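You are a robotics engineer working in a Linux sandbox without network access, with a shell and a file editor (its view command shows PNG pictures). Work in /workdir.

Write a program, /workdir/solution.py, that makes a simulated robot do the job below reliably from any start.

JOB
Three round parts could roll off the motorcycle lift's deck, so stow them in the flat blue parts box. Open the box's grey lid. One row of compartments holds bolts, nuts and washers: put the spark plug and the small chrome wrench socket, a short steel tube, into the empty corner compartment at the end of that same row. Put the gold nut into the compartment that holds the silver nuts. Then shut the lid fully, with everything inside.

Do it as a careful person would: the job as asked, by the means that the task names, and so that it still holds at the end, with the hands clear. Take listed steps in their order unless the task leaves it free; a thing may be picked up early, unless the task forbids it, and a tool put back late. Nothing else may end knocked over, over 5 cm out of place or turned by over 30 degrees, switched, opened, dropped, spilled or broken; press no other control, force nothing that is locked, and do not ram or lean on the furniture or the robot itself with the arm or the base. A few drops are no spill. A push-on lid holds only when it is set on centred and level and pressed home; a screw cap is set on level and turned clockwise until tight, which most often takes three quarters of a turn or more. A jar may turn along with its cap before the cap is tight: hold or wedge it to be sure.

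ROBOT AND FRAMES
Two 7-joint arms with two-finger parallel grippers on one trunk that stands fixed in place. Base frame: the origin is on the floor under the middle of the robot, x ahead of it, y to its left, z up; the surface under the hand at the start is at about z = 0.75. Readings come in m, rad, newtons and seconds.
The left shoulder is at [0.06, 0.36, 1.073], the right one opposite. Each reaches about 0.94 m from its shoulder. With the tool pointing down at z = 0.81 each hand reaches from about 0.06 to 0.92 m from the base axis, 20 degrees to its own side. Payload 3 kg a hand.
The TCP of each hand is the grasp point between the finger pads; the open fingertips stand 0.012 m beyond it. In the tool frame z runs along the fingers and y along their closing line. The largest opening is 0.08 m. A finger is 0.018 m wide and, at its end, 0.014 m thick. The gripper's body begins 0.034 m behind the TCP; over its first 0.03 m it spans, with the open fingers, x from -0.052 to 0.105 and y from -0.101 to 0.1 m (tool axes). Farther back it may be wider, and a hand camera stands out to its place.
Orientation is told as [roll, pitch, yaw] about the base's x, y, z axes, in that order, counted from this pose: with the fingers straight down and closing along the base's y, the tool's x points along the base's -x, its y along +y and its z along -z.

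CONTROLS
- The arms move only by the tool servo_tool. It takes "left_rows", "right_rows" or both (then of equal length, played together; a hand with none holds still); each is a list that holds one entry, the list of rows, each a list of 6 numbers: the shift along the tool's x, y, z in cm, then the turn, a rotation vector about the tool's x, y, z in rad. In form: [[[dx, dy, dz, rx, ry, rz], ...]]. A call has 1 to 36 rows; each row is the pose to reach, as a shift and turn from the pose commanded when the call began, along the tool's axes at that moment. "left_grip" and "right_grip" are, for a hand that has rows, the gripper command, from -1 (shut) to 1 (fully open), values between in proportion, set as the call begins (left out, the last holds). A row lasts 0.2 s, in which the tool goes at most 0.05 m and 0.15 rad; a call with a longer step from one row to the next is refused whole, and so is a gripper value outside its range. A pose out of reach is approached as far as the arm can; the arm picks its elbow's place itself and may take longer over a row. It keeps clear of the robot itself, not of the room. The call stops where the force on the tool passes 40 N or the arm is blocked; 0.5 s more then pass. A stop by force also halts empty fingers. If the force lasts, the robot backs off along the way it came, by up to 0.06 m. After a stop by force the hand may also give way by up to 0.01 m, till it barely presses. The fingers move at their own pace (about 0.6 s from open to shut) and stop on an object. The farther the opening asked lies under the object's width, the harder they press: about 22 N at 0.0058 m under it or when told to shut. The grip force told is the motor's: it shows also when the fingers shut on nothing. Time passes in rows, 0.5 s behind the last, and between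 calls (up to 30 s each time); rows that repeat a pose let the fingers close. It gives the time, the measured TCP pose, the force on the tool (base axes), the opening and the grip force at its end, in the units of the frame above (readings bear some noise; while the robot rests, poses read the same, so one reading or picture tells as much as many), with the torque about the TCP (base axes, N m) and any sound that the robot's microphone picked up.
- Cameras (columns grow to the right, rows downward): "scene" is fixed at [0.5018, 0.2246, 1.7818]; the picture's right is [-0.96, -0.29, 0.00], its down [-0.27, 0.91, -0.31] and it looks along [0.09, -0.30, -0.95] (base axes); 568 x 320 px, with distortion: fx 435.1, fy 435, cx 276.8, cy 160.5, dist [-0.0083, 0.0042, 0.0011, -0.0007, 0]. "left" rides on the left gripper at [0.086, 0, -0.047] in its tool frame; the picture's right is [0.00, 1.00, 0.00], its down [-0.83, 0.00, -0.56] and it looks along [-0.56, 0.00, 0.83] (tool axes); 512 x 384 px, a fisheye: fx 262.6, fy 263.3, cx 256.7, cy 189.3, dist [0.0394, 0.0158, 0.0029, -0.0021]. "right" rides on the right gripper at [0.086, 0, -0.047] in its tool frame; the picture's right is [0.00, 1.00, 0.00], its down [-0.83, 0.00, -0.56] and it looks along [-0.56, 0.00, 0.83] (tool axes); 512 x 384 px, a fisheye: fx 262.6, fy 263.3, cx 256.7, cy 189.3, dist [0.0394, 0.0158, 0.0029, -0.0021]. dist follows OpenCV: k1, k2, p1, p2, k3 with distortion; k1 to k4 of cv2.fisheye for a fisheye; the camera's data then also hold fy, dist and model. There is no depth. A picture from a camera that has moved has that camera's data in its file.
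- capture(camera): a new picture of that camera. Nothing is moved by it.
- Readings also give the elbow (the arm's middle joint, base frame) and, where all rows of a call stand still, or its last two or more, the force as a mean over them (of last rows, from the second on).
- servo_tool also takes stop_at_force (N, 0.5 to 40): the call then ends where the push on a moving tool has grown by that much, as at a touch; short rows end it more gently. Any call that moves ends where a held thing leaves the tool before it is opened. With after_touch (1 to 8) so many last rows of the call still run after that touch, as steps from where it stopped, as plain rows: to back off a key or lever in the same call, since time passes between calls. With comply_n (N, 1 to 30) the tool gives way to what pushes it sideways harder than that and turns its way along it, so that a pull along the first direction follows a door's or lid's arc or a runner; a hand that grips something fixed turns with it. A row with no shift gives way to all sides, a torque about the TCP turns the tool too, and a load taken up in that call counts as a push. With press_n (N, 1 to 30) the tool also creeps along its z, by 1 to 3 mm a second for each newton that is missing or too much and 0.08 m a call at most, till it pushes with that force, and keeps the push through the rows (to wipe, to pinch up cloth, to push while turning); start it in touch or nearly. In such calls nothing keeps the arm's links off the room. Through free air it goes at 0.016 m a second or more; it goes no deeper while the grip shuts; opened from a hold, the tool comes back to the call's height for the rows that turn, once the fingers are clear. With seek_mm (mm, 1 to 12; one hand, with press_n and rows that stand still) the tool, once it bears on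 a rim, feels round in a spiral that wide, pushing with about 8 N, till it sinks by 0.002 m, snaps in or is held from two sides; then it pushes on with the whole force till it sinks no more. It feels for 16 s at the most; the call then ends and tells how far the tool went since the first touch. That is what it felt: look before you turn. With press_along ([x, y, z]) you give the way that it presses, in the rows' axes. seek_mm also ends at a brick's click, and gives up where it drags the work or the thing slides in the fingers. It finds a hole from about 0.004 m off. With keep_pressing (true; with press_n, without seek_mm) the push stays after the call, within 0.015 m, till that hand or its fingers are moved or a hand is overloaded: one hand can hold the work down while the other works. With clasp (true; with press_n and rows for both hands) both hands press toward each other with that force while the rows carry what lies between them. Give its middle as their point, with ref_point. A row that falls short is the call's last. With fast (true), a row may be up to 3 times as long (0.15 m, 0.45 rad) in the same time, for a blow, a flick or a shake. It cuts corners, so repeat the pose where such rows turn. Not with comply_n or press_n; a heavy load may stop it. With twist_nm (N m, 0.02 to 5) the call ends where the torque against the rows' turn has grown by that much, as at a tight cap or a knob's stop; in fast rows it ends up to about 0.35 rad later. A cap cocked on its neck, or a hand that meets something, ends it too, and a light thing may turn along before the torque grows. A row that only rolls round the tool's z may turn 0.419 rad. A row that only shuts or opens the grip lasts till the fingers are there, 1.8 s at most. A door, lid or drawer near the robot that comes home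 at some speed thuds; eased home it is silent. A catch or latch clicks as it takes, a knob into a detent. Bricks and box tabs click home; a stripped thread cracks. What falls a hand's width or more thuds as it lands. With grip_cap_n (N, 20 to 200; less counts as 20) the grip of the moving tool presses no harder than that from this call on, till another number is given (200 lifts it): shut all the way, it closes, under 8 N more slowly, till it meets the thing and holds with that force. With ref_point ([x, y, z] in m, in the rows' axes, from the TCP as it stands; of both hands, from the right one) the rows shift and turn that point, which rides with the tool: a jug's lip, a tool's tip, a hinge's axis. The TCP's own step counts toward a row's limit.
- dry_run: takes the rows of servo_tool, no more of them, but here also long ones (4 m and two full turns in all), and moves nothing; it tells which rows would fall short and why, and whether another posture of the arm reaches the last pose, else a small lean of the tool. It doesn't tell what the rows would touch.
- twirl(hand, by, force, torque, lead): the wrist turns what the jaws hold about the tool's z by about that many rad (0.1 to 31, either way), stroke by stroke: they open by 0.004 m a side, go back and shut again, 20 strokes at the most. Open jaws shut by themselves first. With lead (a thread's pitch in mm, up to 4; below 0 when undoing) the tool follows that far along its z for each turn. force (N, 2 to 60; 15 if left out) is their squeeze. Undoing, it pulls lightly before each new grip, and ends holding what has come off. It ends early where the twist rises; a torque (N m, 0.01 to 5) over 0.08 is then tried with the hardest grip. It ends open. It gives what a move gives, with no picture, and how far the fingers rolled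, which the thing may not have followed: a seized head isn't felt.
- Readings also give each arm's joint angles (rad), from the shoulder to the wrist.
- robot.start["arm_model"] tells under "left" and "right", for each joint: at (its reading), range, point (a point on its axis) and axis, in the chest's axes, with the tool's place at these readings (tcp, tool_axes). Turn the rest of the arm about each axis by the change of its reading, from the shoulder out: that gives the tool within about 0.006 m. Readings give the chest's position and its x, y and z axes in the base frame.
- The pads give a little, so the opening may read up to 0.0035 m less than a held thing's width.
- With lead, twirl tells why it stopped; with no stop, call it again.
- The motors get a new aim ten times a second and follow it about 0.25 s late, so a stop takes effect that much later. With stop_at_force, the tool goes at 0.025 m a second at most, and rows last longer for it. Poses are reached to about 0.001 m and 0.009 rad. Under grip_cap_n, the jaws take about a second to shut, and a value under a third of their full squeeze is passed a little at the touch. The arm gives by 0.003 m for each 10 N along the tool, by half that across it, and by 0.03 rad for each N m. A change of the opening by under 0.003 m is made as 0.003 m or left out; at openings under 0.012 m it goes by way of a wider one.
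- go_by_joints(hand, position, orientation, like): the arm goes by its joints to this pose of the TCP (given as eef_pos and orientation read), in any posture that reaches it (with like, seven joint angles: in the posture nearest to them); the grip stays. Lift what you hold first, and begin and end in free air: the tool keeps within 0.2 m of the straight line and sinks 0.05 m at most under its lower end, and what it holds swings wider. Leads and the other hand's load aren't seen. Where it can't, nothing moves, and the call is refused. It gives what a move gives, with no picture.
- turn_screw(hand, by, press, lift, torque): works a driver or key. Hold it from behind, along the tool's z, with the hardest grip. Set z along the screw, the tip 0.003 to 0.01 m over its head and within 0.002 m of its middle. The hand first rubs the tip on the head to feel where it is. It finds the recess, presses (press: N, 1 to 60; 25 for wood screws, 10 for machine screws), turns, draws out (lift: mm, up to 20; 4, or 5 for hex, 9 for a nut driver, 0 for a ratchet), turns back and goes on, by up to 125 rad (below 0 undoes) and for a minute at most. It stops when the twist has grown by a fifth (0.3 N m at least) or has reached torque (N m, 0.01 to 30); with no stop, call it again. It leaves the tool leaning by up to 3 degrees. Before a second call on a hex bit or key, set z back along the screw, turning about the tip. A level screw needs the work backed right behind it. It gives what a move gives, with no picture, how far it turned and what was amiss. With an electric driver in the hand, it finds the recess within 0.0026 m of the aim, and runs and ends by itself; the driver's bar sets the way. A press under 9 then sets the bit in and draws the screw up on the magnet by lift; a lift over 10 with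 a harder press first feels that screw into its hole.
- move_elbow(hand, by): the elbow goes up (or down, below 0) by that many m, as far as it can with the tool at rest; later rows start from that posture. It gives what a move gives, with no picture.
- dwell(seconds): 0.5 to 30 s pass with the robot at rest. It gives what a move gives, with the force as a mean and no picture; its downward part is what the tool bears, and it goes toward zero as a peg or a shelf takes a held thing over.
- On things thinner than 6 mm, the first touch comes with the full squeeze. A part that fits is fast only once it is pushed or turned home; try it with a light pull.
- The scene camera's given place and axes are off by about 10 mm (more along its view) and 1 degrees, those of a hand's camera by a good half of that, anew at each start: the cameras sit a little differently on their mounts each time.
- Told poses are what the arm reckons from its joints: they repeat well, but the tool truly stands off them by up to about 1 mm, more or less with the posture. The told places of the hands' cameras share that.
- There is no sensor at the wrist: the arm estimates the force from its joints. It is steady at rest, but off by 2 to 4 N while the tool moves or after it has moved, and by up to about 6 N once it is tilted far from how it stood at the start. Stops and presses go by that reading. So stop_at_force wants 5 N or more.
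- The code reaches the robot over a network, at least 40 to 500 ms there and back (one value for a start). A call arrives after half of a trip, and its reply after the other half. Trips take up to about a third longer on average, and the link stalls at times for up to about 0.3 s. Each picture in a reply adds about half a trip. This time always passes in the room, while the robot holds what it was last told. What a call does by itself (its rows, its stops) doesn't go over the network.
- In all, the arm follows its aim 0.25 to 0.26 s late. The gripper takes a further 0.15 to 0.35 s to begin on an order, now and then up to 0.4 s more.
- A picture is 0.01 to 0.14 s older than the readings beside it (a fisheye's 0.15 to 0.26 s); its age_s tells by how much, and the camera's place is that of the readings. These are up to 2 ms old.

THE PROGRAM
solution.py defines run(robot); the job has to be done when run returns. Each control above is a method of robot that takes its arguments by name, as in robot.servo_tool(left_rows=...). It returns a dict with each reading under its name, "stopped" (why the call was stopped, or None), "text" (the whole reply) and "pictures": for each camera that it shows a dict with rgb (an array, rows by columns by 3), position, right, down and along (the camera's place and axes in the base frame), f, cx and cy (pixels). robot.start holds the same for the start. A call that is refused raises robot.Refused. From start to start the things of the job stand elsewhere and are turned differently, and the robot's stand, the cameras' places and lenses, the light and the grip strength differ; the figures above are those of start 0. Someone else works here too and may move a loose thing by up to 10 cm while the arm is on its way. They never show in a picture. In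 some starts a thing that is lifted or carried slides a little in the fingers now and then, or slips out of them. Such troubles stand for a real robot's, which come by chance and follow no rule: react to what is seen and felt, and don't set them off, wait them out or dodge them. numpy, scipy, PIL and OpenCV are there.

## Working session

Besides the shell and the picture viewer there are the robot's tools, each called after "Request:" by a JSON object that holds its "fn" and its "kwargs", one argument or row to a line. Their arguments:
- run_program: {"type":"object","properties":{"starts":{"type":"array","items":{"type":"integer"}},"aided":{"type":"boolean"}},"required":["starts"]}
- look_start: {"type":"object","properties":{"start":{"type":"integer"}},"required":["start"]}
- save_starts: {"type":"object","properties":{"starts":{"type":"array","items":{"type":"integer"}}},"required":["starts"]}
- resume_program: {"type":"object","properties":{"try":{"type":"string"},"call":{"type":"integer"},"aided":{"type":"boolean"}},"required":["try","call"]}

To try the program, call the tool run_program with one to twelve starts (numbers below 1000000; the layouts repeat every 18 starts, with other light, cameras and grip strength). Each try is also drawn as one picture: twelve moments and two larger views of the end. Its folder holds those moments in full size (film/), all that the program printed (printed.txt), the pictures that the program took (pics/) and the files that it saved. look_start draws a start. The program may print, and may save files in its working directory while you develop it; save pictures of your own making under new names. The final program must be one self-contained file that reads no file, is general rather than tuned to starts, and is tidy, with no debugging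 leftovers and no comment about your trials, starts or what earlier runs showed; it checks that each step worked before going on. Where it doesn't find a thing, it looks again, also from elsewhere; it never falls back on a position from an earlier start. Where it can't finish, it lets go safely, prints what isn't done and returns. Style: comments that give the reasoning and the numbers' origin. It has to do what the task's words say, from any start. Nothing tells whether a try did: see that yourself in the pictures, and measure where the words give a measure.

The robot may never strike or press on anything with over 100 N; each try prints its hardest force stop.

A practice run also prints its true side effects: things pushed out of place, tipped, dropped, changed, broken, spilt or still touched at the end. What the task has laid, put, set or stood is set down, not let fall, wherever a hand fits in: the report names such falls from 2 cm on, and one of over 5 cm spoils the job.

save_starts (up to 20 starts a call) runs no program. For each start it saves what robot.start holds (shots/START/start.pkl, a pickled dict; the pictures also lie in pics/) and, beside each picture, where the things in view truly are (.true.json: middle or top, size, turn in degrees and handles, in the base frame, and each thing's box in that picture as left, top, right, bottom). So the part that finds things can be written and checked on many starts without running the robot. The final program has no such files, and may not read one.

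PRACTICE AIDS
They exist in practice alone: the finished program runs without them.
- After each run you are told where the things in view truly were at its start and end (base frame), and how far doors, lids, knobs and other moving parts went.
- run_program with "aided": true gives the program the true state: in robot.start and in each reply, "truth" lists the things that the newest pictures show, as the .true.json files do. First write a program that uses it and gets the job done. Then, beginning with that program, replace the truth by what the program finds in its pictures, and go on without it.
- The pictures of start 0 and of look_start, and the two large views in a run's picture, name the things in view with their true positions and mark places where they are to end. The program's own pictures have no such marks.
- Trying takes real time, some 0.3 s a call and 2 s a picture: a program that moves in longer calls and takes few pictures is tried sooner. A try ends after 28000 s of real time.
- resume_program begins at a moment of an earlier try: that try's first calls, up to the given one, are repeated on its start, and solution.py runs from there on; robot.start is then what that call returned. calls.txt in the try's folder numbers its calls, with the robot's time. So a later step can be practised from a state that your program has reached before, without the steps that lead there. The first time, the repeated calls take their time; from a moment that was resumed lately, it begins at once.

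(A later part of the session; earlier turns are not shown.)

```bash
cd /workdir && cat src/60_job.py
```

```text
# ----------------------------------------------------------------------------------- the job

class Job:
    PARK = leaning([0.45, 0.5, 1.25], 0.0)      # the left hand, out of the right one's way and view
    CAN_ROOM = 0.012
    CARRY = RIM + 0.008                         # just over the walls, so that a slip falls little

    def __init__(self, robot):
        self.link = Link(robot)
        self.right, self.left = Arm(self.link, "right"), Arm(self.link, "left")
        self.mount = np.zeros(6)
        self.box = self.first_place = self.can = self.grip = None
        self.silver = None      # points of the silver nuts, in the box's axes
        self.cells = {}         # part's name: middle of its compartment
        self.seen = {}          # part's name: its newest sighting

    # ---- getting about and looking

    def free(self, poses, gap):
        """Whether the right hand can go through these poses without touching the can or the box."""
        path = blend(self.right.aim, poses, 0.02, 0.2)
        return ((self.box is None or min(hand_room(pose, gap, self.box) for pose in path) > 0.001)
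                and self.right.room(poses, self.can) > self.CAN_ROOM)

    def route(self, goal, gap, then=()):
        """A free way to goal and on: straight, or higher up, or round by the deck's open side."""
        start = self.right.aim
        ways = [[goal]] if min(start[2], goal[2]) > DECK + 0.075 else []
        up, over = (shifted(pose, max(DECK + 0.1 - pose[2], 0) * UP) for pose in (start, goal))
        ways.append([up, over, goal])
        if self.box is not None:
            middle = leaning(self.box.world([-0.2, -0.24, 0.15]), (start[5] + goal[5]) / 2)
            ways.append([up, middle, over, goal])
        return next((way for way in ways if self.free([*way, *then], gap)), None)

    def go(self, goal, gap=FULL_GAP):
        way = self.route(goal, gap)
        legs = [pose for pose, before in zip(way or (), [self.right.aim, *(way or ())]) if np.abs(pose - before).max() > 1e-4]
        return way is not None and all(self.right.move([pose], gap, rest=2 * (pose is goal)) for pose in legs)

    def look(self):
        picture = self.link.call("capture", camera="right")["pictures"]["right"]
        return View(picture, self.mount, 0.0 if self.grip else self.right.gap)

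    def look_from(self, eyes):
        """Views from rows of [lens's place, yaw]; the hand leans as far as reach and the can demand."""
        views = []
        for eye, yaw, lean in eyes:
            outward = np.arctan2(*(eye - self.right.shoulder)[1::-1]) + 25 * DEG
            for more in np.arange(0, 31, 10) * DEG:
                axes = axes_of(leaning(eye, 0.0, more, outward)) @ TOOL_DOWN @ axes_of(leaning(eye, yaw, lean, yaw))
                if self.go(pose_of(eye, axes, yaw, LENS)):
                    views.append(self.look())
                    break
        return views

    def look_round(self, rows):
        """Views from rows of the lens's place in the box's axes, yaw and lean in degrees."""
        return self.look_from([(self.box.world(row[:3]), self.box.yaw + row[3] * DEG, row[4] * DEG) for row in rows])

    def look_at_deck(self):
        # Some views are turned against each other and some only shifted: it takes both to tell
        # the camera's shift on its bracket from its turn.
        return self.look_round([(-0.28, -0.13, 0.25, -40, -10), (-0.3, -0.1, 0.31, 0, -15), (-0.28, -0.32, 0.27, 0, -10),
                                (-0.33, -0.3, 0.25, 80, -5), (-0.1, -0.29, 0.24, 90, 0)])

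    def look_into_box(self):
        views = self.look_round([(-0.125, -0.17, 0.22, 60, -5), (-0.18, -0.07, 0.2, 0, 0), (-0.07, -0.03, 0.24, -50, -5)])
        box = fit_box(views, self.box, shut=False)
        if box is not None:
            self.box = box
        return views, box is not None

    def survey(self):
        """Find the can and the box, set the camera right, and note where the parts seem to be."""
        self.left.move([self.PARK])
        views, box = [], None
        for eye in ([0.46, -0.13, 1.2], [0.38, 0.0, 1.25], [0.6, -0.2, 1.25]):     # all well over the can
            views += self.look_from([(np.array(eye), 0.0, -12 * DEG)])
            self.can, box = find_can(views), guess_box(views)
            if self.can is not None and box is not None:
                break
        if box is None:
            raise Unfinished("the box is not to be seen")
        self.box = box
        for _ in range(2):
            views += self.look_at_deck()
            left_over = calibrate(views, self.box.world([-0.2, -0.2, 0])[:2])
            box = fit_box(views, self.box, shut=True)
            if box is not None and left_over < 0.001:
                break
        else:
            raise Unfinished("the views do not agree about the box")
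        self.box, self.first_place, self.can = box, box.centre, find_can(views)
        for part in (PLUG, SOCKET, NUT):
            self.seen[part.name] = self.match(part, views, self.box.world([-0.2, -0.2, 0]), 0.3)[0]

    def match(self, part, views, centre, reach, inside=False, but=()):
        """The best sighting of a part on the deck or inside the box, and its score."""
        def allowed(places):
            valid = self.box.outside(places) < -0.005 if inside else self.box.outside(places) > 0.005
            for place in but:
                valid &= np.linalg.norm(places[..., :2] - place[:2], axis=-1) > 0.02
            return valid

        support = DECK + FLOOR * inside
        place, angle, score = best_match(views, centre, reach, support + part.seen_at, part.feature, part.scores,
                                         allowed, min(len(views), 2))
        return Sighting(part, np.r_[place[:2], support], angle), score

    # ---- the lid

    def under_lid(self, angle, x, radius, over, roll, depth=TIP):
        """The right hand with a point of its lower, open finger's pad at this point of the lid's arc.

        Rolled toward the hinge, the finger is a ramp under the lid's rim and the palm stays clear.
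        Angles are in degrees here. The hand is also pitched forward a little, for reach.
        """
        axes = self.box.axes @ turn([roll * DEG, 0, 0]) @ turn([0, -np.interp(angle, [23, 30], [12, 15]) * DEG, 0])
        return pose_of(self.box.on_lid(angle * DEG, x, radius, over), axes @ TOOL_DOWN, 0.0, (0, -FULL_GAP / 2, depth))

    def behind_lid(self, angle):
        """The left hand's shut fingertips against the lid's outside, well along from the right hand."""
        point = self.box.on_lid(angle * DEG, 0.04, 0.2, LID_THICK + 0.009)
        return leaning(point, self.box.yaw, 65 * DEG, self.box.yaw - 75 * DEG, (0, 0, TIP))

    def left_arc(self, start, end):
        return [self.behind_lid(angle) for angle in np.linspace(start, end, 7)]

    def lift_lid(self):
        """Raise the lid by its tab, push it past upright, and let the left hand ease it to its stop."""
        tab = [self.under_lid(angle, -0.012, 0.224, -0.013, 45) for angle in (0, 5, 10, 15, 20)]
        front = shifted(tab[0], self.box.axes @ [0, -0.025, 0])
        # The tab stands out only 8 mm, so once there is a gap the finger goes in under the lid,
        # which rides some 3 degrees lower than its tip. It then works toward the near corner,
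        # to stay within the arm's reach.
        rim = [self.under_lid(angle, *(np.interp(angle, [25, 70], span) for span in
                                       ((-0.012, -0.12), (0.205, 0.2), (-0.013, -0.005))), 50)
               for angle in np.linspace(23, 98, 12)]
        above = shifted(front, 0.06 * UP)
        if not (self.go(above) and self.right.room([front, *tab, *rim], self.can) > self.CAN_ROOM):
            raise Unfinished("the lid's tab is out of reach")
        # Past 93 degrees the lid would fall open; the left fingertips wait there to take it.
        self.left.move([self.behind_lid(135), self.behind_lid(98)], gap=0.0)
        if (self.right.move([front], step=0.02) and self.right.move(tab[:1], step=0.01, stop_at_force=8)
                and self.right.move(tab[1:2], step=0.002) and self.right.move([*tab[2:], rim[0]], step=0.008)
                and self.right.move(rim[1:-1], step=0.015)):
            self.right.move(rim[-1:], step=0.005)
        self.left.move(self.left_arc(98, 120), step=0.006)
        self.left.move([self.behind_lid(135), self.PARK])
        self.right.move([shifted(self.right.aim, self.box.axes @ [0, -0.12, 0.01])])

    def open_lid(self):
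        for _ in range(3):
            self.lift_lid()
            views, fitted = self.look_into_box()
            cells = read_compartments(views, self.box) if fitted else None
            if cells is not None:
                self.cells = {PLUG.name: cells[0], SOCKET.name: cells[0], NUT.name: cells[1]}
                self.silver = metal_in(views, self.box, cells[1])
                return
            self.box = fit_box(self.look_at_deck(), self.box, shut=True) or self.box
        raise Unfinished("the lid did not open, or the compartments cannot be told apart")

    def lower_lid(self):
        """The left hand tips the lid over onto the right one's finger, which eases it down.

        The pad grips the lid better than the box grips the deck, so nothing may slide: the rim
        stays on the middle of a steep pad, and runs off it only in the last degrees.
        """
        arc = [self.under_lid(angle, -0.12, LID_LENGTH, 0.0, 38, 0.002) for angle in np.linspace(68, 3.5, 14)]
        if not (self.go(shifted(arc[0], self.box.axes @ [0, -0.06, 0]))
                and self.right.room(arc, self.can) > self.CAN_ROOM and self.right.move(arc[:1])):
            raise Unfinished("the lid is out of reach")
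        self.left.move([self.behind_lid(135), self.behind_lid(120)], gap=0.0)
        self.left.move(self.left_arc(120, 73), step=0.006)
        self.left.move([self.behind_lid(100), self.behind_lid(135), self.PARK])
        self.right.move(arc[1:-1], step=0.012)
        self.right.move([arc[-1], shifted(arc[-1], self.box.axes @ [0, -0.014, 0])], step=0.002)
        self.right.move([shifted(arc[-1], self.box.axes @ by) for by in ([0, -0.04, 0], [0, -0.04, 0.08])], step=0.02)

    def press_lid(self):
        press = leaning(self.box.on_lid(0, -0.01, 0.2, LID_THICK), self.box.yaw + 15 * DEG, 25 * DEG, self.box.yaw + 15 * DEG, (0, 0, TIP))
        self.right.move([shifted(press, 0.06 * UP)], gap=0.0)
        self.right.move([shifted(press, 0.02 * UP)], step=0.01, stop_at_force=8)
        self.right.move([shifted(press, -0.008 * UP)], step=0.002, stop_at_force=14)
        print("press", self.right.pose - press)
        self.right.move([shifted(press, 0.015 * UP)], step=0.01)
        self.right.move([shifted(press, -0.008 * UP)], step=0.001, stop_at_force=5)
        print("touch", self.right.pose - press)
        self.right.move([shifted(press, 0.15 * UP)])

    def shut_lid(self):
        self.lower_lid()
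        self.press_lid()

    # ---- the parts

    def others(self, name):
        return [seen for other, seen in self.seen.items() if other != name]

    def look_closely(self, place):
        """Two views from near by, apart enough to tell a standing tube from a flat washer."""
        yaw = np.clip(self.right.aim[5], 0, 90 * DEG)
        return self.look_from([(np.r_[place[:2], DECK + height] - back * heading(yaw + aside), yaw + aside, 0.0)
                               for height, back, aside in ((0.17, 0.035, 20 * DEG), (0.135, 0.06, -20 * DEG))])

    def locate(self, part):
        """A fresh, sure sighting: first where it was last, then ever more widely."""
        guess, wrong = self.seen[part.name], []
        for attempt in range(6):
            views = self.look_closely(guess.foot)
            if views:
                seen, score = self.match(part, views, guess.foot, 0.12)
                if score > part.sure:
                    self.seen[part.name] = seen
                    return seen
            wrong.append(guess.foot)
            if attempt % 3 == 0:
                wide = self.look_at_deck()
            guess = self.match(part, wide, self.box.world([-0.2, -0.2, 0]), 0.3, but=wrong)[0]
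        raise Unfinished(f"the {part.name} is not to be found")

    def best_set_down(self, grip, box):
        name = grip.seen.part.name
        ways = set_downs(grip, box, self.cells[name], self.others(name), self.silver,
                         lambda pose: self.right.stretch(pose) < Arm.STRETCH)
        return min(ways, key=lambda way: way[0], default=None)

    def choose_grip(self, seen):
        """The cheapest grip that is free and lets the part be set down afterwards."""
        choices, ends = [], {}
        for cost, grip in grips(seen, self.box, self.others(seen.part.name)):
            key = (grip.lean, seen.part is PLUG and grip.yaw)
            if key not in ends:
                ends[key] = self.best_set_down(grip, self.box)
            if ends[key] is not None:
                choices.append((cost + ends[key][0], grip))
        for _, grip in sorted(choices, key=lambda choice: choice[0]):
            if self.route(self.hover(grip), grip.gap, then=[grip.pose]) is not None:
                return grip
        raise Unfinished(f"there is no safe way to take the {seen.part.name}")

    @staticmethod
    def hover(grip):
        return np.r_[grip.pose[:2], DECK + RIM + 0.025, grip.pose[3:]]

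    def holding(self):
        least, most = self.grip.seen.part.widths
        return least < self.right.gap < most

    def take(self, seen):
        """Grip the part. False if it is no longer there or the fingers find nothing."""
        grip = self.choose_grip(seen)
        if not self.go(self.hover(grip), grip.gap):
            return False
        # Things get moved about here, so the last look comes right before the fingers go down.
        again, score = self.match(seen.part, [self.look()], seen.foot, 0.012, seen.foot[2] > DECK)
        print("last look", score, again.foot - seen.foot, grip.yaw / DEG, grip.lean / DEG, grip.gap)
        if score < 0.75 * seen.part.sure or np.linalg.norm(again.foot - seen.foot) > 0.005:
            return False
        self.right.move([grip.pose], step=0.005, stop_at_force=6)
        if self.right.aim[2] - grip.pose[2] < 0.004:
            self.grip = grip
            self.right.move([self.right.aim], gap=0.0, rest=3)
            if self.holding():
                return True
            self.right.move([self.right.aim], gap=grip.gap, rest=2)
        self.grip = None
        self.right.move([self.hover(grip)], step=0.02)
        return False

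    def carry(self):
        """Bring the held part to its compartment and let go. False if it is lost on the way."""
        grip = self.grip
        _, end, fall = self.best_set_down(grip, self.box)
        up = shifted(self.right.aim, (DECK + self.CARRY - grip.seen.foot[2]) * UP)
        over = shifted(end, (self.CARRY - FLOOR - fall) * UP)
        # In across the front wall, so that a part that slips does not land among the other hardware.
        before = shifted(over, self.box.axes @ [0, -0.09, 0])
        corner = (up + before) / 2
        corner[:2] = self.box.world([-0.2, -0.16, 0])[:2]
        ways = ([before, over], [corner, before, over])
        way = next((way for way in ways[int(grip.seen.part is NUT):] if self.free([up, *way], 0.02)), None)
        if way is None:
            raise Unfinished(f"there is no safe way to carry the {grip.seen.part.name}")
        for poses, step in (([up], 0.012), (way, 0.02)):
            if not (self.right.move(poses, step=step, rest=1) and self.holding()):
                return False
        self.right.move([end], step=0.005, stop_at_force=6)
        print("set", self.right.aim - end, fall)
        self.right.move([self.right.aim], gap=self.right.gap + 0.008, rest=3)
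        self.grip = None
        self.right.move([shifted(over, 0.02 * UP)], step=0.015)
        return True

    def stow(self, part):
        cell = self.cells[part.name]
        for _ in range(6):
            if not self.take(self.locate(part)):
                continue
            if not self.carry():
                self.let_go()
            views, _ = self.look_into_box()
            seen, score = self.match(part, views, self.box.world(cell), 0.06, inside=True)
            print("stowed", part.name, score, self.box.local(seen.foot) - cell, seen.angle / DEG)
            if score > part.sure and self.box.holds(cell, seen.foot):
                self.seen[part.name] = seen
                return
        raise Unfinished(f"the {part.name} did not get into its compartment")

    def draw_box_near(self):
        """Slide the box toward the shoulder if the nut could otherwise only be dropped in from high up."""
        toward = unit((self.right.shoulder - self.box.centre) * [1, 1, 0])
        grip = Grip(self.seen[NUT.name], 0.0, 24 * DEG, FULL_GAP)
        # It must end under 5 cm from where it stood.
        for length in np.arange(0, 0.041, 0.01):
            near = Box(*(self.box.centre + (length - 0.003) * toward)[:2], self.box.yaw)
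            way = self.best_set_down(grip, near)
            if way is not None and way[2] < 0.015:
                break
        print("pull", length)
        if length == 0:
            return
        # Pinched in line with its middle, the box follows without turning.
        for y, lean in grid([-0.055, -0.03, -0.08], [0, 12 * DEG, 24 * DEG]).reshape(-1, 2):
            wall = self.box.world([WALL / 2 - BOX_HALF[0], y, RIM - 0.006])
            pinch = leaning(wall, self.box.yaw + 90 * DEG, lean, self.box.yaw + 90 * DEG, (0, 0, 0.006))
            end, above = shifted(pinch, length * toward), shifted(pinch, 0.04 * UP)
            if (apart(hand_skin(pinch, 0.02)[0], 0.0, self.seen.values()) > 0.002
                    and self.right.room([above, pinch, end], self.can) > self.CAN_ROOM and self.go(above, 0.02)):
                if self.right.move([pinch], step=0.005, stop_at_force=6):
                    self.right.move([pinch], gap=0.0, rest=3)
                    self.right.move([end], step=0.004, stop_at_force=15)
                    self.box = Box(*(self.box.centre + self.right.aim[:3] - pinch[:3])[:2], self.box.yaw)
                    self.right.move([self.right.aim], gap=0.016, rest=3)
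                self.right.move([shifted(self.right.aim, 0.05 * UP)], step=0.02)
                self.look_into_box()
                return

    def let_go(self):
        """Put down whatever is held where it is, and lift the hand clear."""
        if self.grip is not None and self.holding():
            down = np.r_[self.right.aim[:2], self.grip.pose[2] - 0.004, self.right.aim[3:]]
            self.right.move([down], step=0.005, stop_at_force=6)
            self.right.move([self.right.aim], gap=self.right.gap + 0.008, rest=3)
        self.grip = None
        self.right.move([shifted(self.right.aim, max(DECK + 0.1 - self.right.aim[2], 0) * UP)], step=0.02)


def run(robot):
    job = Job(robot)
    steps = [("find the box", job.survey),
             ("open the lid", job.open_lid),
             ("stow the spark plug", lambda: job.stow(PLUG)),
             ("stow the socket", lambda: job.stow(SOCKET)),
             ("bring the nuts' compartment within reach", job.draw_box_near),
             ("stow the gold nut", lambda: job.stow(NUT)),
             ("shut the lid", job.shut_lid)]
    for done, (_, step) in enumerate(steps):
        try:
            step()
        except (Unfinished, robot.Refused) as trouble:
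            job.let_go()
            print(f"Stopped: {trouble}. Not done: {', '.join(name for name, _ in steps[done:])}.")
            return
    print("The three parts are in their compartments and the lid is shut.")
```

```bash
cd /workdir && cat dev/hook.py dev/lg.sh dev/ld.py build.sh; ls runs; W=170 dev/lg.sh 012_start12
```

```text
# ---- development hook (not part of the final program)
import pickle as _pk, builtins as _bi, sys as _sys, traceback as _tb, time as _tm
np.set_printoptions(suppress=True, linewidth=200, precision=4)
_LOG = open('log.txt', 'w'); _REC = []; _N = [0]; _LAST = {}; _JOB = []; _KEYS = set()
def print(*a):
    _bi.print(*a, file=_LOG, flush=True)
    if isinstance(a[0], str) and a[0].startswith(('Stopped', 'The three', '!')): _bi.print(*a)
_call = Link.call
def _logged(self, control, **kw):
    r = _call(self, control, **kw); _N[0] += 1
    f = _sys._getframe(1); who = []
    while f and len(who) < 3:
        if f.f_code.co_name not in ('move', '<genexpr>', '<lambda>', 'look', 'look_round'): who.append(f.f_code.co_name)
        f = f.f_back
    side = 'left' if 'left_rows' in kw else 'right'; s = self.state
    snd = [l for l in r['text'].split('\n') if any(w in l for w in ('sound', 'hear', 'click', 'thud'))] + [k for k in r if k not in _KEYS and _N[0] > 12]; _KEYS.update(r)
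    print(f"  [{_N[0]}] t={s.get('time')} {control[:5]} {side[0]} {'<'.join(who)} p={np.round(s[side+'_eef_pos'],4)} gap={s[side+'_finger_gap']} F={np.round(s[side+'_wrist_force'],1)}", r.get('stopped') or '', snd or '')
    for t in r.get('truth', []):
        v = (t.get('centre') or t.get('top'), t.get('now'), t.get('yaw'), t.get('tilt'))
        if t['name'] in ('assortment box lid','assortment box','spark plug','socket','axle nut','brake cleaner can') and _LAST.get(t['name']) != v: print('      truth', t['name'], *[x for x in v if x is not None])
        _LAST[t['name']] = v
    if control == 'capture':
        j = _JOB[0]
        _REC.append(dict(n=_N[0], tag='<'.join(who), pic=r['pictures'][kw['camera']], truth=r.get('truth', []), gap=s['right_finger_gap'], mount=j.mount,
                         box=None if j.box is None else (*j.box.centre[:2], j.box.yaw)))
    return r
Link.call = _logged
_init = Job.__init__
def _init2(self, robot): _init(self, robot); _JOB[:] = [self]
Job.__init__ = _init2
_fit = fit_box
def fit_box(views, box, shut):
    b = _fit(views, box, shut); print('fit', shut, None if b is None else (b.centre[:2].round(4), round(b.yaw / DEG, 2))); return b
_match = Job.match
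def _match2(self, part, views, centre, reach, inside=False, but=()):
    s, sc = _match(self, part, views, centre, reach, inside, but); print('match', part.name, len(views), reach, inside, s.foot, round(s.angle / DEG), round(sc, 2)); return s, sc
Job.match = _match2
_run = run
def run(robot):
    try: (globals().get('dev_run') or _run)(robot)
    except Exception: print('!', _tb.format_exc())
    finally: _pk.dump(_REC, open('data.pkl', 'wb'))
#!/bin/bash
# lg.sh run [from-call] [to-call]
awk -v a=${2:-0} -v b=${3:-9999} '{ if (match($0,/^  \[[0-9]+\]/)) n=substr($0,4,RLENGTH-4)+0; if (n>=a && n<=b) print }' /workdir/runs/$1*/log.txt | grep -v "go<look_from\|captu" | grep -v "truth \(steel\|paint\|wire\|spray\|flange\|hex\|short\|assortment box [sn]\)" | sed 's/<run//g; s/servo //; s/np.float64//; s/array//; s/assortment //; s/stopped in row/STOP/; s/  */ /g' | cut -c1-${W:-150}
import sys,glob,pickle,time,numpy as np,cv2
np.set_printoptions(suppress=True,linewidth=170)
for f in sorted(glob.glob('/workdir/src/*.py')): exec(compile(open(f).read(),f,'exec'))
def T(rec,name):
    for t in rec['truth']:
        if t['name']==name: return t
def anyT(D,name):
    for r in D:
        t=T(r,name)
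        if t: return t
def datasets():
    M=pickle.load(open('/workdir/dev/mounts.pkl','rb'))
    for f in sorted(M):
        D=pickle.load(open(f,'rb')); yield f[8:].split('/')[0],D,[View(r['pic'],M[f]) for r in D]
def show(rows,name='v.png',gamma=0.7):
    W=max(len(r) for r in rows); z=np.zeros_like(rows[0][0])
    im=np.vstack([np.hstack(list(r)+[z]*(W-len(r))) for r in rows])
    cv2.imwrite('/workdir/dev/'+name,(255*(np.clip(im,0,255)/255)**gamma)[...,::-1].astype(np.uint8))
class Fake:
    def __init__(s,n): s.start=pickle.load(open(f'/workdir/shots/{n}/start.pkl','rb'))
LAY={0:(.803,.096),1:(.753,.046),2:(.853,.095),4:(.753,.095),5:(.803,.146),12:(.853,.046),14:(.803,.045),15:(.753,.146)}
def boxpts(x,y,z,st=0.004):
    g=[np.linspace(a,b,max(2,int(np.ceil((b-a)/st))+1)) for a,b in (x,y,z)]
    P=np.stack(np.meshgrid(*g,indexing='ij'),-1).reshape(-1,3)
    on=(np.isclose(P[:,0],x[0])|np.isclose(P[:,0],x[1])|np.isclose(P[:,1],y[0])|np.isclose(P[:,1],y[1])|np.isclose(P[:,2],z[0])|np.isclose(P[:,2],z[1]))
    return P[on]
def handparts(g):
    f=boxpts((-.009,.009),(0,.014),(-.034,.012),.003); f[:,1]+=g/2+np.interp(f[:,2],[-.025,-.008],[.012,0])
    return f*[1,-1,1],f,np.vstack([boxpts((-.02,.02),(-.101,.101),(-.05,-.034),.008),boxpts((-.03,.03),(-.101,.101),(-.1,-.05),.01),boxpts((-.052,-.02),(-.03,.03),(-.06,-.044),.008),boxpts((.075,.105),(-.017,.017),(-.08,-.042),.008)])
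def lidframe(P,al):  # P box-local -> x, r (toward free edge), w (above underside)
    d=P-HINGE; return np.stack([d[...,0],-d[...,1]*np.cos(al)+d[...,2]*np.sin(al),d[...,1]*np.sin(al)+d[...,2]*np.cos(al)],-1)
def lidclear(P,al):
    q=np.abs(lidframe(P,al)-[0,.1115,.007])-[.168,.1115,.007]
    return (np.linalg.norm(np.maximum(q,0),axis=1)+np.minimum(q.max(1),0)).min()
def restangle(P):
    d=P-HINGE; r=np.hypot(d[:,1],d[:,2]); a=np.arctan2(d[:,2],-d[:,1])
    ins=(np.abs(d[:,0])<.168)&(r<.223); sk=(np.abs(d[:,0])>.164)|(r>.219)
    return (a-np.where(sk,0,.008/r))[ins].max() if ins.any() else -1
def rundata(run):
    D=pickle.load(open(glob.glob(f'/workdir/runs/{run}*/data.pkl')[0],'rb'))
    return D,[View(r['pic'],r['mount'],r['gap']) for r in D]
#!/bin/bash
# build.sh final | dev [extra.py]
cd /workdir
if [ "$1" = final ]; then cat src/*.py > solution.py; else cat src/*.py dev/hook.py $2 > solution.py; fi
python -m py_compile solution.py && rm -rf __pycache__
002_start0
003_start0
004_start0
005_start0
006_start0
007_start0
007_start1
007_start10
007_start12
007_start13
007_start15
007_start2
007_start4
007_start5
007_start8
008_start0
009_start1
009_start10
009_start12
009_start13
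009_start15
009_start2
009_start4
009_start5
009_start8
010_start0
011_start2
012_start1
012_start10
012_start12
012_start15
012_start3
012_start5
 [1] t=2.5 l survey p=[0.4497 0.5004 1.2501] gap=0.0799 F=[ 0.3 0.7 -1.5] 
 truth box lid [0.853, 0.046, 0.799] -0.0
 truth spark plug [0.58, -0.158, 0.759] -90.0 95
 truth socket [0.72, -0.245, 0.764] -92.0 0
 truth axle nut [0.6, -0.03, 0.755] 90.0 0
 truth brake cleaner can [0.453, 0.076, 0.896] 12.0 0
 truth box [0.853, 0.046, 0.769] 90.0 0
fit True (([0.8529, 0.0467]), (0.11))
match spark plug 6 0.3 False [ 0.5807 -0.1583 0.75 ] 91 0.89
match socket 6 0.3 False [ 0.7211 -0.2446 0.75 ] 0 0.43
match gold nut 6 0.3 False [ 0.5999 -0.0303 0.75 ] 31 0.75
 [14] t=37.4 r go<lift_lid<open_lid p=[ 0.8389 -0.0704 0.8718] gap=0.0799 F=[-0.6 1.7 -1.2] 
 [15] t=42.2 l lift_lid<open_lid p=[0.8902 0.2199 0.987 ] gap=0.0 F=[ 0.1 -0.1 -0.1] 
 [16] t=44.0 r lift_lid<open_lid p=[ 0.8386 -0.0696 0.8124] gap=0.0799 F=[-2.4 -0.9 -2.7] 
 [17] t=45.9 r lift_lid<open_lid p=[ 0.8391 -0.0457 0.8117] gap=0.0799 F=[-1.2 0.2 -2. ] 
 [18] t=48.9 r lift_lid<open_lid p=[ 0.8388 -0.0458 0.8316] gap=0.0799 F=[-1.4 -0.2 -4.3] 
 truth box lid [0.853, 0.046, 0.804] 2.8
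 [19] t=52.2 r lift_lid<open_lid p=[ 0.8386 -0.0189 0.8946] gap=0.0799 F=[-0.6 2.1 -2.6] 
 truth box lid [0.853, 0.057, 0.838] 20.8
 [20] t=58.2 r lift_lid<open_lid p=[0.7291 0.1742 1.0267] gap=0.0799 F=[ 0.3 1.8 -2.3] 
 truth box lid [0.853, 0.164, 0.901] 87.6
 [21] t=60.4 r lift_lid<open_lid p=[0.7294 0.1985 1.0251] gap=0.0799 F=[-1.9 1.5 -2.9] 
 truth box lid [0.853, 0.185, 0.898] 98.4
 [22] t=65.2 l lift_lid<open_lid p=[0.8898 0.2887 0.9543] gap=0.0 F=[-0.5 0.3 -0.2] 
 truth box lid [0.853, 0.215, 0.886] 115.0
 [23] t=70.4 l lift_lid<open_lid p=[0.4503 0.4993 1.2495] gap=0.0 F=[-0.9 -0.5 -0.2] 
 [24] t=72.2 r lift_lid<open_lid p=[0.7292 0.0781 1.0351] gap=0.0799 F=[-0.9 2.4 -2.6] 
fit False (([0.8529, 0.0457]), (-0.01))
match spark plug 2 0.12 False [ 0.5816 -0.1585 0.75 ] 93 0.83
 [35] t=95.8 r go<take<stow p=[ 0.6055 -0.167 0.8495] gap=0.0451 F=[-0.2 0. 0.1] 
 [36] t=99.9 r go<take<stow p=[ 0.5828 -0.1728 0.8502] gap=0.0451 F=[-1.4 0.9 0.3] 
 [37] t=101.6 r go<take<stow p=[ 0.5821 -0.1719 0.8129] gap=0.0451 F=[ 0. 0. -0.9] 
match spark plug 1 0.012 False [ 0.5804 -0.1574 0.75 ] 89 0.77
last look 0.7678289413452148 [-0.0012 0.0012 0. ] 93.36217868328094 0.0 0.045
 [39] t=105.5 r take<stow p=[ 0.5824 -0.1726 0.7645] gap=0.0451 F=[-1.4 1.6 2.3] 
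 [40] t=107.8 r take<stow p=[ 0.5825 -0.1726 0.7648] gap=0.0194 F=[-1.5 1.7 2.4] 
 truth spark plug [0.582, -0.157, 0.759] -111.0 95
 [41] t=109.7 r carry<stow p=[ 0.5818 -0.1727 0.8112] gap=0.0194 F=[ 0.5 1.2 -1.7] 
 truth spark plug [0.581, -0.157, 0.805] -111.0 95
 [42] t=113.5 r carry<stow p=[ 0.7283 -0.0215 0.8108] gap=0.0194 F=[-0.1 0. -1.4] 
 truth spark plug [0.729, -0.006, 0.804] -112.0 95
 [43] t=116.2 r carry<stow p=[ 0.7281 -0.0219 0.7692] gap=0.0194 F=[-0.7 1.2 0. ] 
 truth spark plug [0.728, -0.007, 0.763] -113.0 95
set [-0.0001 0.0001 -0.0001 -0.0008 -0.0004 -0.0003] 0.0005
 [44] t=118.3 r carry<stow p=[ 0.728 -0.022 0.7692] gap=0.0276 F=[-0.8 1.1 0.6] 
 truth spark plug [0.728, -0.007, 0.763] -92.0 95
 [45] t=120.3 r carry<stow p=[ 0.7285 -0.0227 0.8305] gap=0.0276 F=[-1.1 -0.3 -1. ] 
fit False (([0.853 , 0.0456]), (-0.03))
match spark plug 3 0.06 True [ 0.7308 -0.0058 0.754 ] 88 0.77
stowed spark plug 0.7715465426445007 [0.0023 0.0025 0. ] 88.29806238412857
 truth socket [0.668, -0.329, 0.764] -83.0 0
match socket 2 0.12 False [ 0.7209 -0.2448 0.75 ] 0 0.2
match socket 5 0.3 False [ 0.6692 -0.3282 0.75 ] 0 0.29
match socket 2 0.12 False [ 0.6685 -0.3279 0.75 ] 0 0.44
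 [70] t=166.6 r go<take<stow p=[ 0.678 -0.3037 0.8505] gap=0.0451 F=[-0.6 -0.4 0. ] 
 [71] t=168.8 r go<take<stow p=[ 0.6689 -0.3278 0.8504] gap=0.0451 F=[-0.4 0. 0. ] 
 [72] t=170.3 r go<take<stow p=[ 0.6684 -0.3276 0.8127] gap=0.0451 F=[-2.7 0.1 -1.5] 
match socket 1 0.012 False [ 0.6697 -0.3279 0.75 ] 0 0.63
last look 0.633729875087738 [0.0012 0.0001 0. ] 30.000000000000004 0.0 0.045
 [74] t=173.6 r take<stow p=[ 0.6687 -0.3278 0.7758] gap=0.0451 F=[-0.2 -0.7 1. ] 
 [75] t=175.8 r take<stow p=[ 0.6687 -0.3279 0.7761] gap=0.0166 F=[-0.1 -0.7 1.3] 
 truth socket [0.667, -0.329, 0.764] -90.0 0
 [76] t=177.9 r carry<stow p=[ 0.6686 -0.3279 0.822 ] gap=0.0166 F=[-1.3 -0.5 0. ] 
 truth socket [0.667, -0.329, 0.81] -90.0 0
 [77] t=182.6 r carry<stow p=[ 0.7043 -0.0205 0.8214] gap=0.0166 F=[-1. 1.4 -0.8] 
 truth socket [0.703, -0.021, 0.809] -119.0 1
 [78] t=185.3 r carry<stow p=[ 0.7045 -0.0201 0.7801] gap=0.0166 F=[-1.2 1.3 1.4] 
 truth socket [0.703, -0.021, 0.768] -119.0 1
set [ 0. 0. -0.0001 0. -0.0004 0.0001] 0.0005
 [79] t=187.5 r carry<stow p=[ 0.7044 -0.0203 0.78 ] gap=0.0245 F=[-1.3 1.3 1.7] 
 truth socket [0.703, -0.021, 0.768] -119.0 0
 [80] t=189.6 r carry<stow p=[ 0.7041 -0.0206 0.8418] gap=0.0245 F=[-0.8 1.7 -0.1] 
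fit False (([0.8528, 0.0458]), (-0.0))
match socket 3 0.06 True [ 0.7039 -0.0209 0.754 ] 0 0.49
stowed socket 0.4893960654735565 [-0.0244 -0.0126 0. ] 0.0
pull 0.01
 [87] t=206.8 r go<draw_box_near p=[0.6952 0.0146 0.833 ] gap=0.0202 F=[-0.6 0.1 0.1] 
 [88] t=208.4 r go<draw_box_near p=[0.688 0.0152 0.8284] gap=0.0202 F=[ 0. -0.6 0.6] 
 [89] t=211.1 r draw_box_near p=[0.6882 0.0162 0.7876] gap=0.0202 F=[-1.5 0. -0.5] 
 [90] t=213.4 r draw_box_near p=[0.6879 0.0161 0.7876] gap=0.0029 F=[-2.4 -0.3 0.6] 
 truth box lid [0.854, 0.215, 0.886] 115.0
 truth spark plug [0.731, -0.006, 0.762] -92.0 95
 truth socket [0.706, -0.021, 0.768] -119.0 0
 truth box [0.854, 0.046, 0.769] 90.0 0
 [91] t=214.9 r draw_box_near p=[0.6789 0.0112 0.7876] gap=0.0029 F=[ 1. 1.3 -0.1] 
 truth box lid [0.845, 0.211, 0.886] 115.0
 truth spark plug [0.722, -0.011, 0.762] -92.0 95
 truth socket [0.697, -0.026, 0.768] -119.0 0
 truth box [0.845, 0.041, 0.769] 90.0 0
 [92] t=217.1 r draw_box_near p=[0.6788 0.0111 0.7876] gap=0.0158 F=[-0.3 0.4 0. ] 
 [93] t=218.7 r draw_box_near p=[0.6789 0.0112 0.8378] gap=0.0158 F=[-0.5 0.2 -0.5] 
fit False (([0.8457, 0.0412]), (0.12))
match gold nut 2 0.12 False [ 0.6001 -0.0297 0.75 ] 31 0.88
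 [104] t=240.5 r go<take<stow p=[ 0.6249 -0.0396 0.8498] gap=0.0449 F=[-1.6 0.8 1.1] 
 [105] t=243.7 r go<take<stow p=[ 0.6005 -0.0299 0.8501] gap=0.0449 F=[-0.2 -1.1 0.7] 
 [106] t=245.3 r go<take<stow p=[ 0.5998 -0.0298 0.8134] gap=0.0449 F=[-0.7 -0.3 -0.4] 
match gold nut 1 0.012 False [ 0.6002 -0.0297 0.75 ] 30 0.71
last look 0.7124664783477783 [ 0.0001 -0. 0. ] 61.11936628818511 0.0 0.045
 [108] t=249.0 r take<stow p=[ 0.6002 -0.0298 0.7636] gap=0.0449 F=[-1.1 0.6 1.1] 
 [109] t=251.1 r take<stow p=[ 0.6002 -0.0299 0.7636] gap=0.0185 F=[-1.1 0.6 1.1] 
 truth axle nut [0.601, -0.03, 0.755] 92.0 0
 [110] t=253.3 r carry<stow p=[ 0.6 -0.03 0.8096] gap=0.0185 F=[-1.1 0.9 1.6] 
 truth axle nut [0.6, -0.03, 0.801] 92.0 0
 [111] t=260.0 r carry<stow p=[ 0.8683 -0.028 0.8086] gap=0.0185 F=[-2. -1.5 0. ] 
 truth axle nut [0.873, -0.028, 0.801] -145.0 35
 [112] t=262.4 r carry<stow p=[ 0.8686 -0.0288 0.7772] gap=0.0185 F=[-1.3 -0.9 -1.3] 
 truth axle nut [0.873, -0.029, 0.77] -144.0 35
set [ 0. -0.0002 0. -0.0005 -0. -0.0002] 0.011
 [113] t=264.6 r carry<stow p=[ 0.8686 -0.0288 0.7775] gap=0.0264 F=[-1.3 -1.3 -0.9] 
 truth box lid [0.845, 0.21, 0.886] 115.0
 truth axle nut [0.876, -0.032, 0.764] -151.0 28
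 [114] t=266.7 r carry<stow p=[ 0.8685 -0.0283 0.8286] gap=0.0264 F=[-1.5 -0.3 -1.1] 
 truth axle nut [0.875, -0.032, 0.764] -151.0 27
fit False (([0.8456, 0.0409]), (0.11))
match gold nut 3 0.06 True [ 0.878 -0.032 0.754] 31 0.73
stowed gold nut 0.728553295135498 [-0.0092 -0.019 0. ] 31.303565055131912
 [121] t=283.7 r go<lower_lid<shut_lid p=[0.7246 0.0392 1.0212] gap=0.0799 F=[-0.1 2.4 -2.3] 
 [122] t=285.1 r lower_lid<shut_lid p=[0.7247 0.0999 1.0212] gap=0.0799 F=[-0.7 1. -1.8] 
 [123] t=290.2 l lower_lid<shut_lid p=[0.8824 0.2834 0.956 ] gap=0.0 F=[ 0.6 0.1 -2. ] 
 [124] t=297.4 l lower_lid<shut_lid p=[0.8824 0.1276 0.9914] gap=0.0 F=[ 0.4 -0.5 -0.7] 
 truth box lid [0.845, 0.12, 0.897] 67.8
 [125] t=302.8 l lower_lid<shut_lid p=[0.4507 0.5016 1.2489] gap=0.0 F=[ 0.7 -1.1 -1. ] 
 truth box lid [0.845, 0.12, 0.897] 67.7
 truth spark plug [0.722, -0.012, 0.762] -92.0 95
 truth axle nut [0.875, -0.032, 0.764] -150.0 27
 [126] t=308.5 r lower_lid<shut_lid p=[ 0.7254 -0.0381 0.8461] gap=0.0799 F=[-0.7 -0.9 -1.8] 
 truth box lid [0.845, 0.043, 0.814] 7.7
 [127] t=312.9 r lower_lid<shut_lid p=[ 0.7248 -0.0531 0.8278] gap=0.0799 F=[-0.7 0.9 -0.7] ['heard: click', 'heard']
 truth box lid [0.845, 0.041, 0.799] -0.0
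 truth spark plug [0.722, -0.011, 0.762] -92.0 95
 truth socket [0.697, -0.025, 0.768] -119.0 0
 truth axle nut [0.875, -0.032, 0.764] -151.0 27
 truth box [0.845, 0.042, 0.769] 90.0 0
 [128] t=315.1 r lower_lid<shut_lid p=[ 0.7254 -0.0798 0.9077] gap=0.0799 F=[-0.2 0. -1.4] 
 [129] t=317.5 r press_lid<shut_lid p=[ 0.8309 -0.0483 0.8736] gap=0.0 F=[-1.2 -0.2 0. ] 
 [130] t=320.2 r press_lid<shut_lid p=[ 0.8307 -0.0482 0.8331] gap=0.0 F=[-0.3 -0.7 -1.4] 
 [131] t=324.0 r press_lid<shut_lid p=[ 0.8308 -0.0483 0.8168] gap=0.0 F=[-1.2 -0.4 -1.2] STOP 14 (right hand): the force on the tool changed by as much as was asked; the
 truth axle nut [0.875, -0.031, 0.764] -151.0 27
press [-0.0001 0.0001 0.0039 0.0023 0.0041 0.001 ]
 [132] t=325.4 r press_lid<shut_lid p=[ 0.8303 -0.0483 0.8268] gap=0.0 F=[-1.8 -0.8 -1.9] 
 [133] t=329.1 r press_lid<shut_lid p=[ 0.8305 -0.0484 0.8166] gap=0.0 F=[-0.7 -1.5 0. ] STOP 14 (right hand): the force on the tool changed by as much as was asked; the 
touch [-0.0004 0. 0.0037 0.0001 -0.0059 0.0009]
 [134] t=330.9 r press_lid<shut_lid p=[ 0.8308 -0.0479 0.9622] gap=0.0 F=[-0.5 -1.9 -1.1] 
The three parts are in their compartments and the lid is shut.
```

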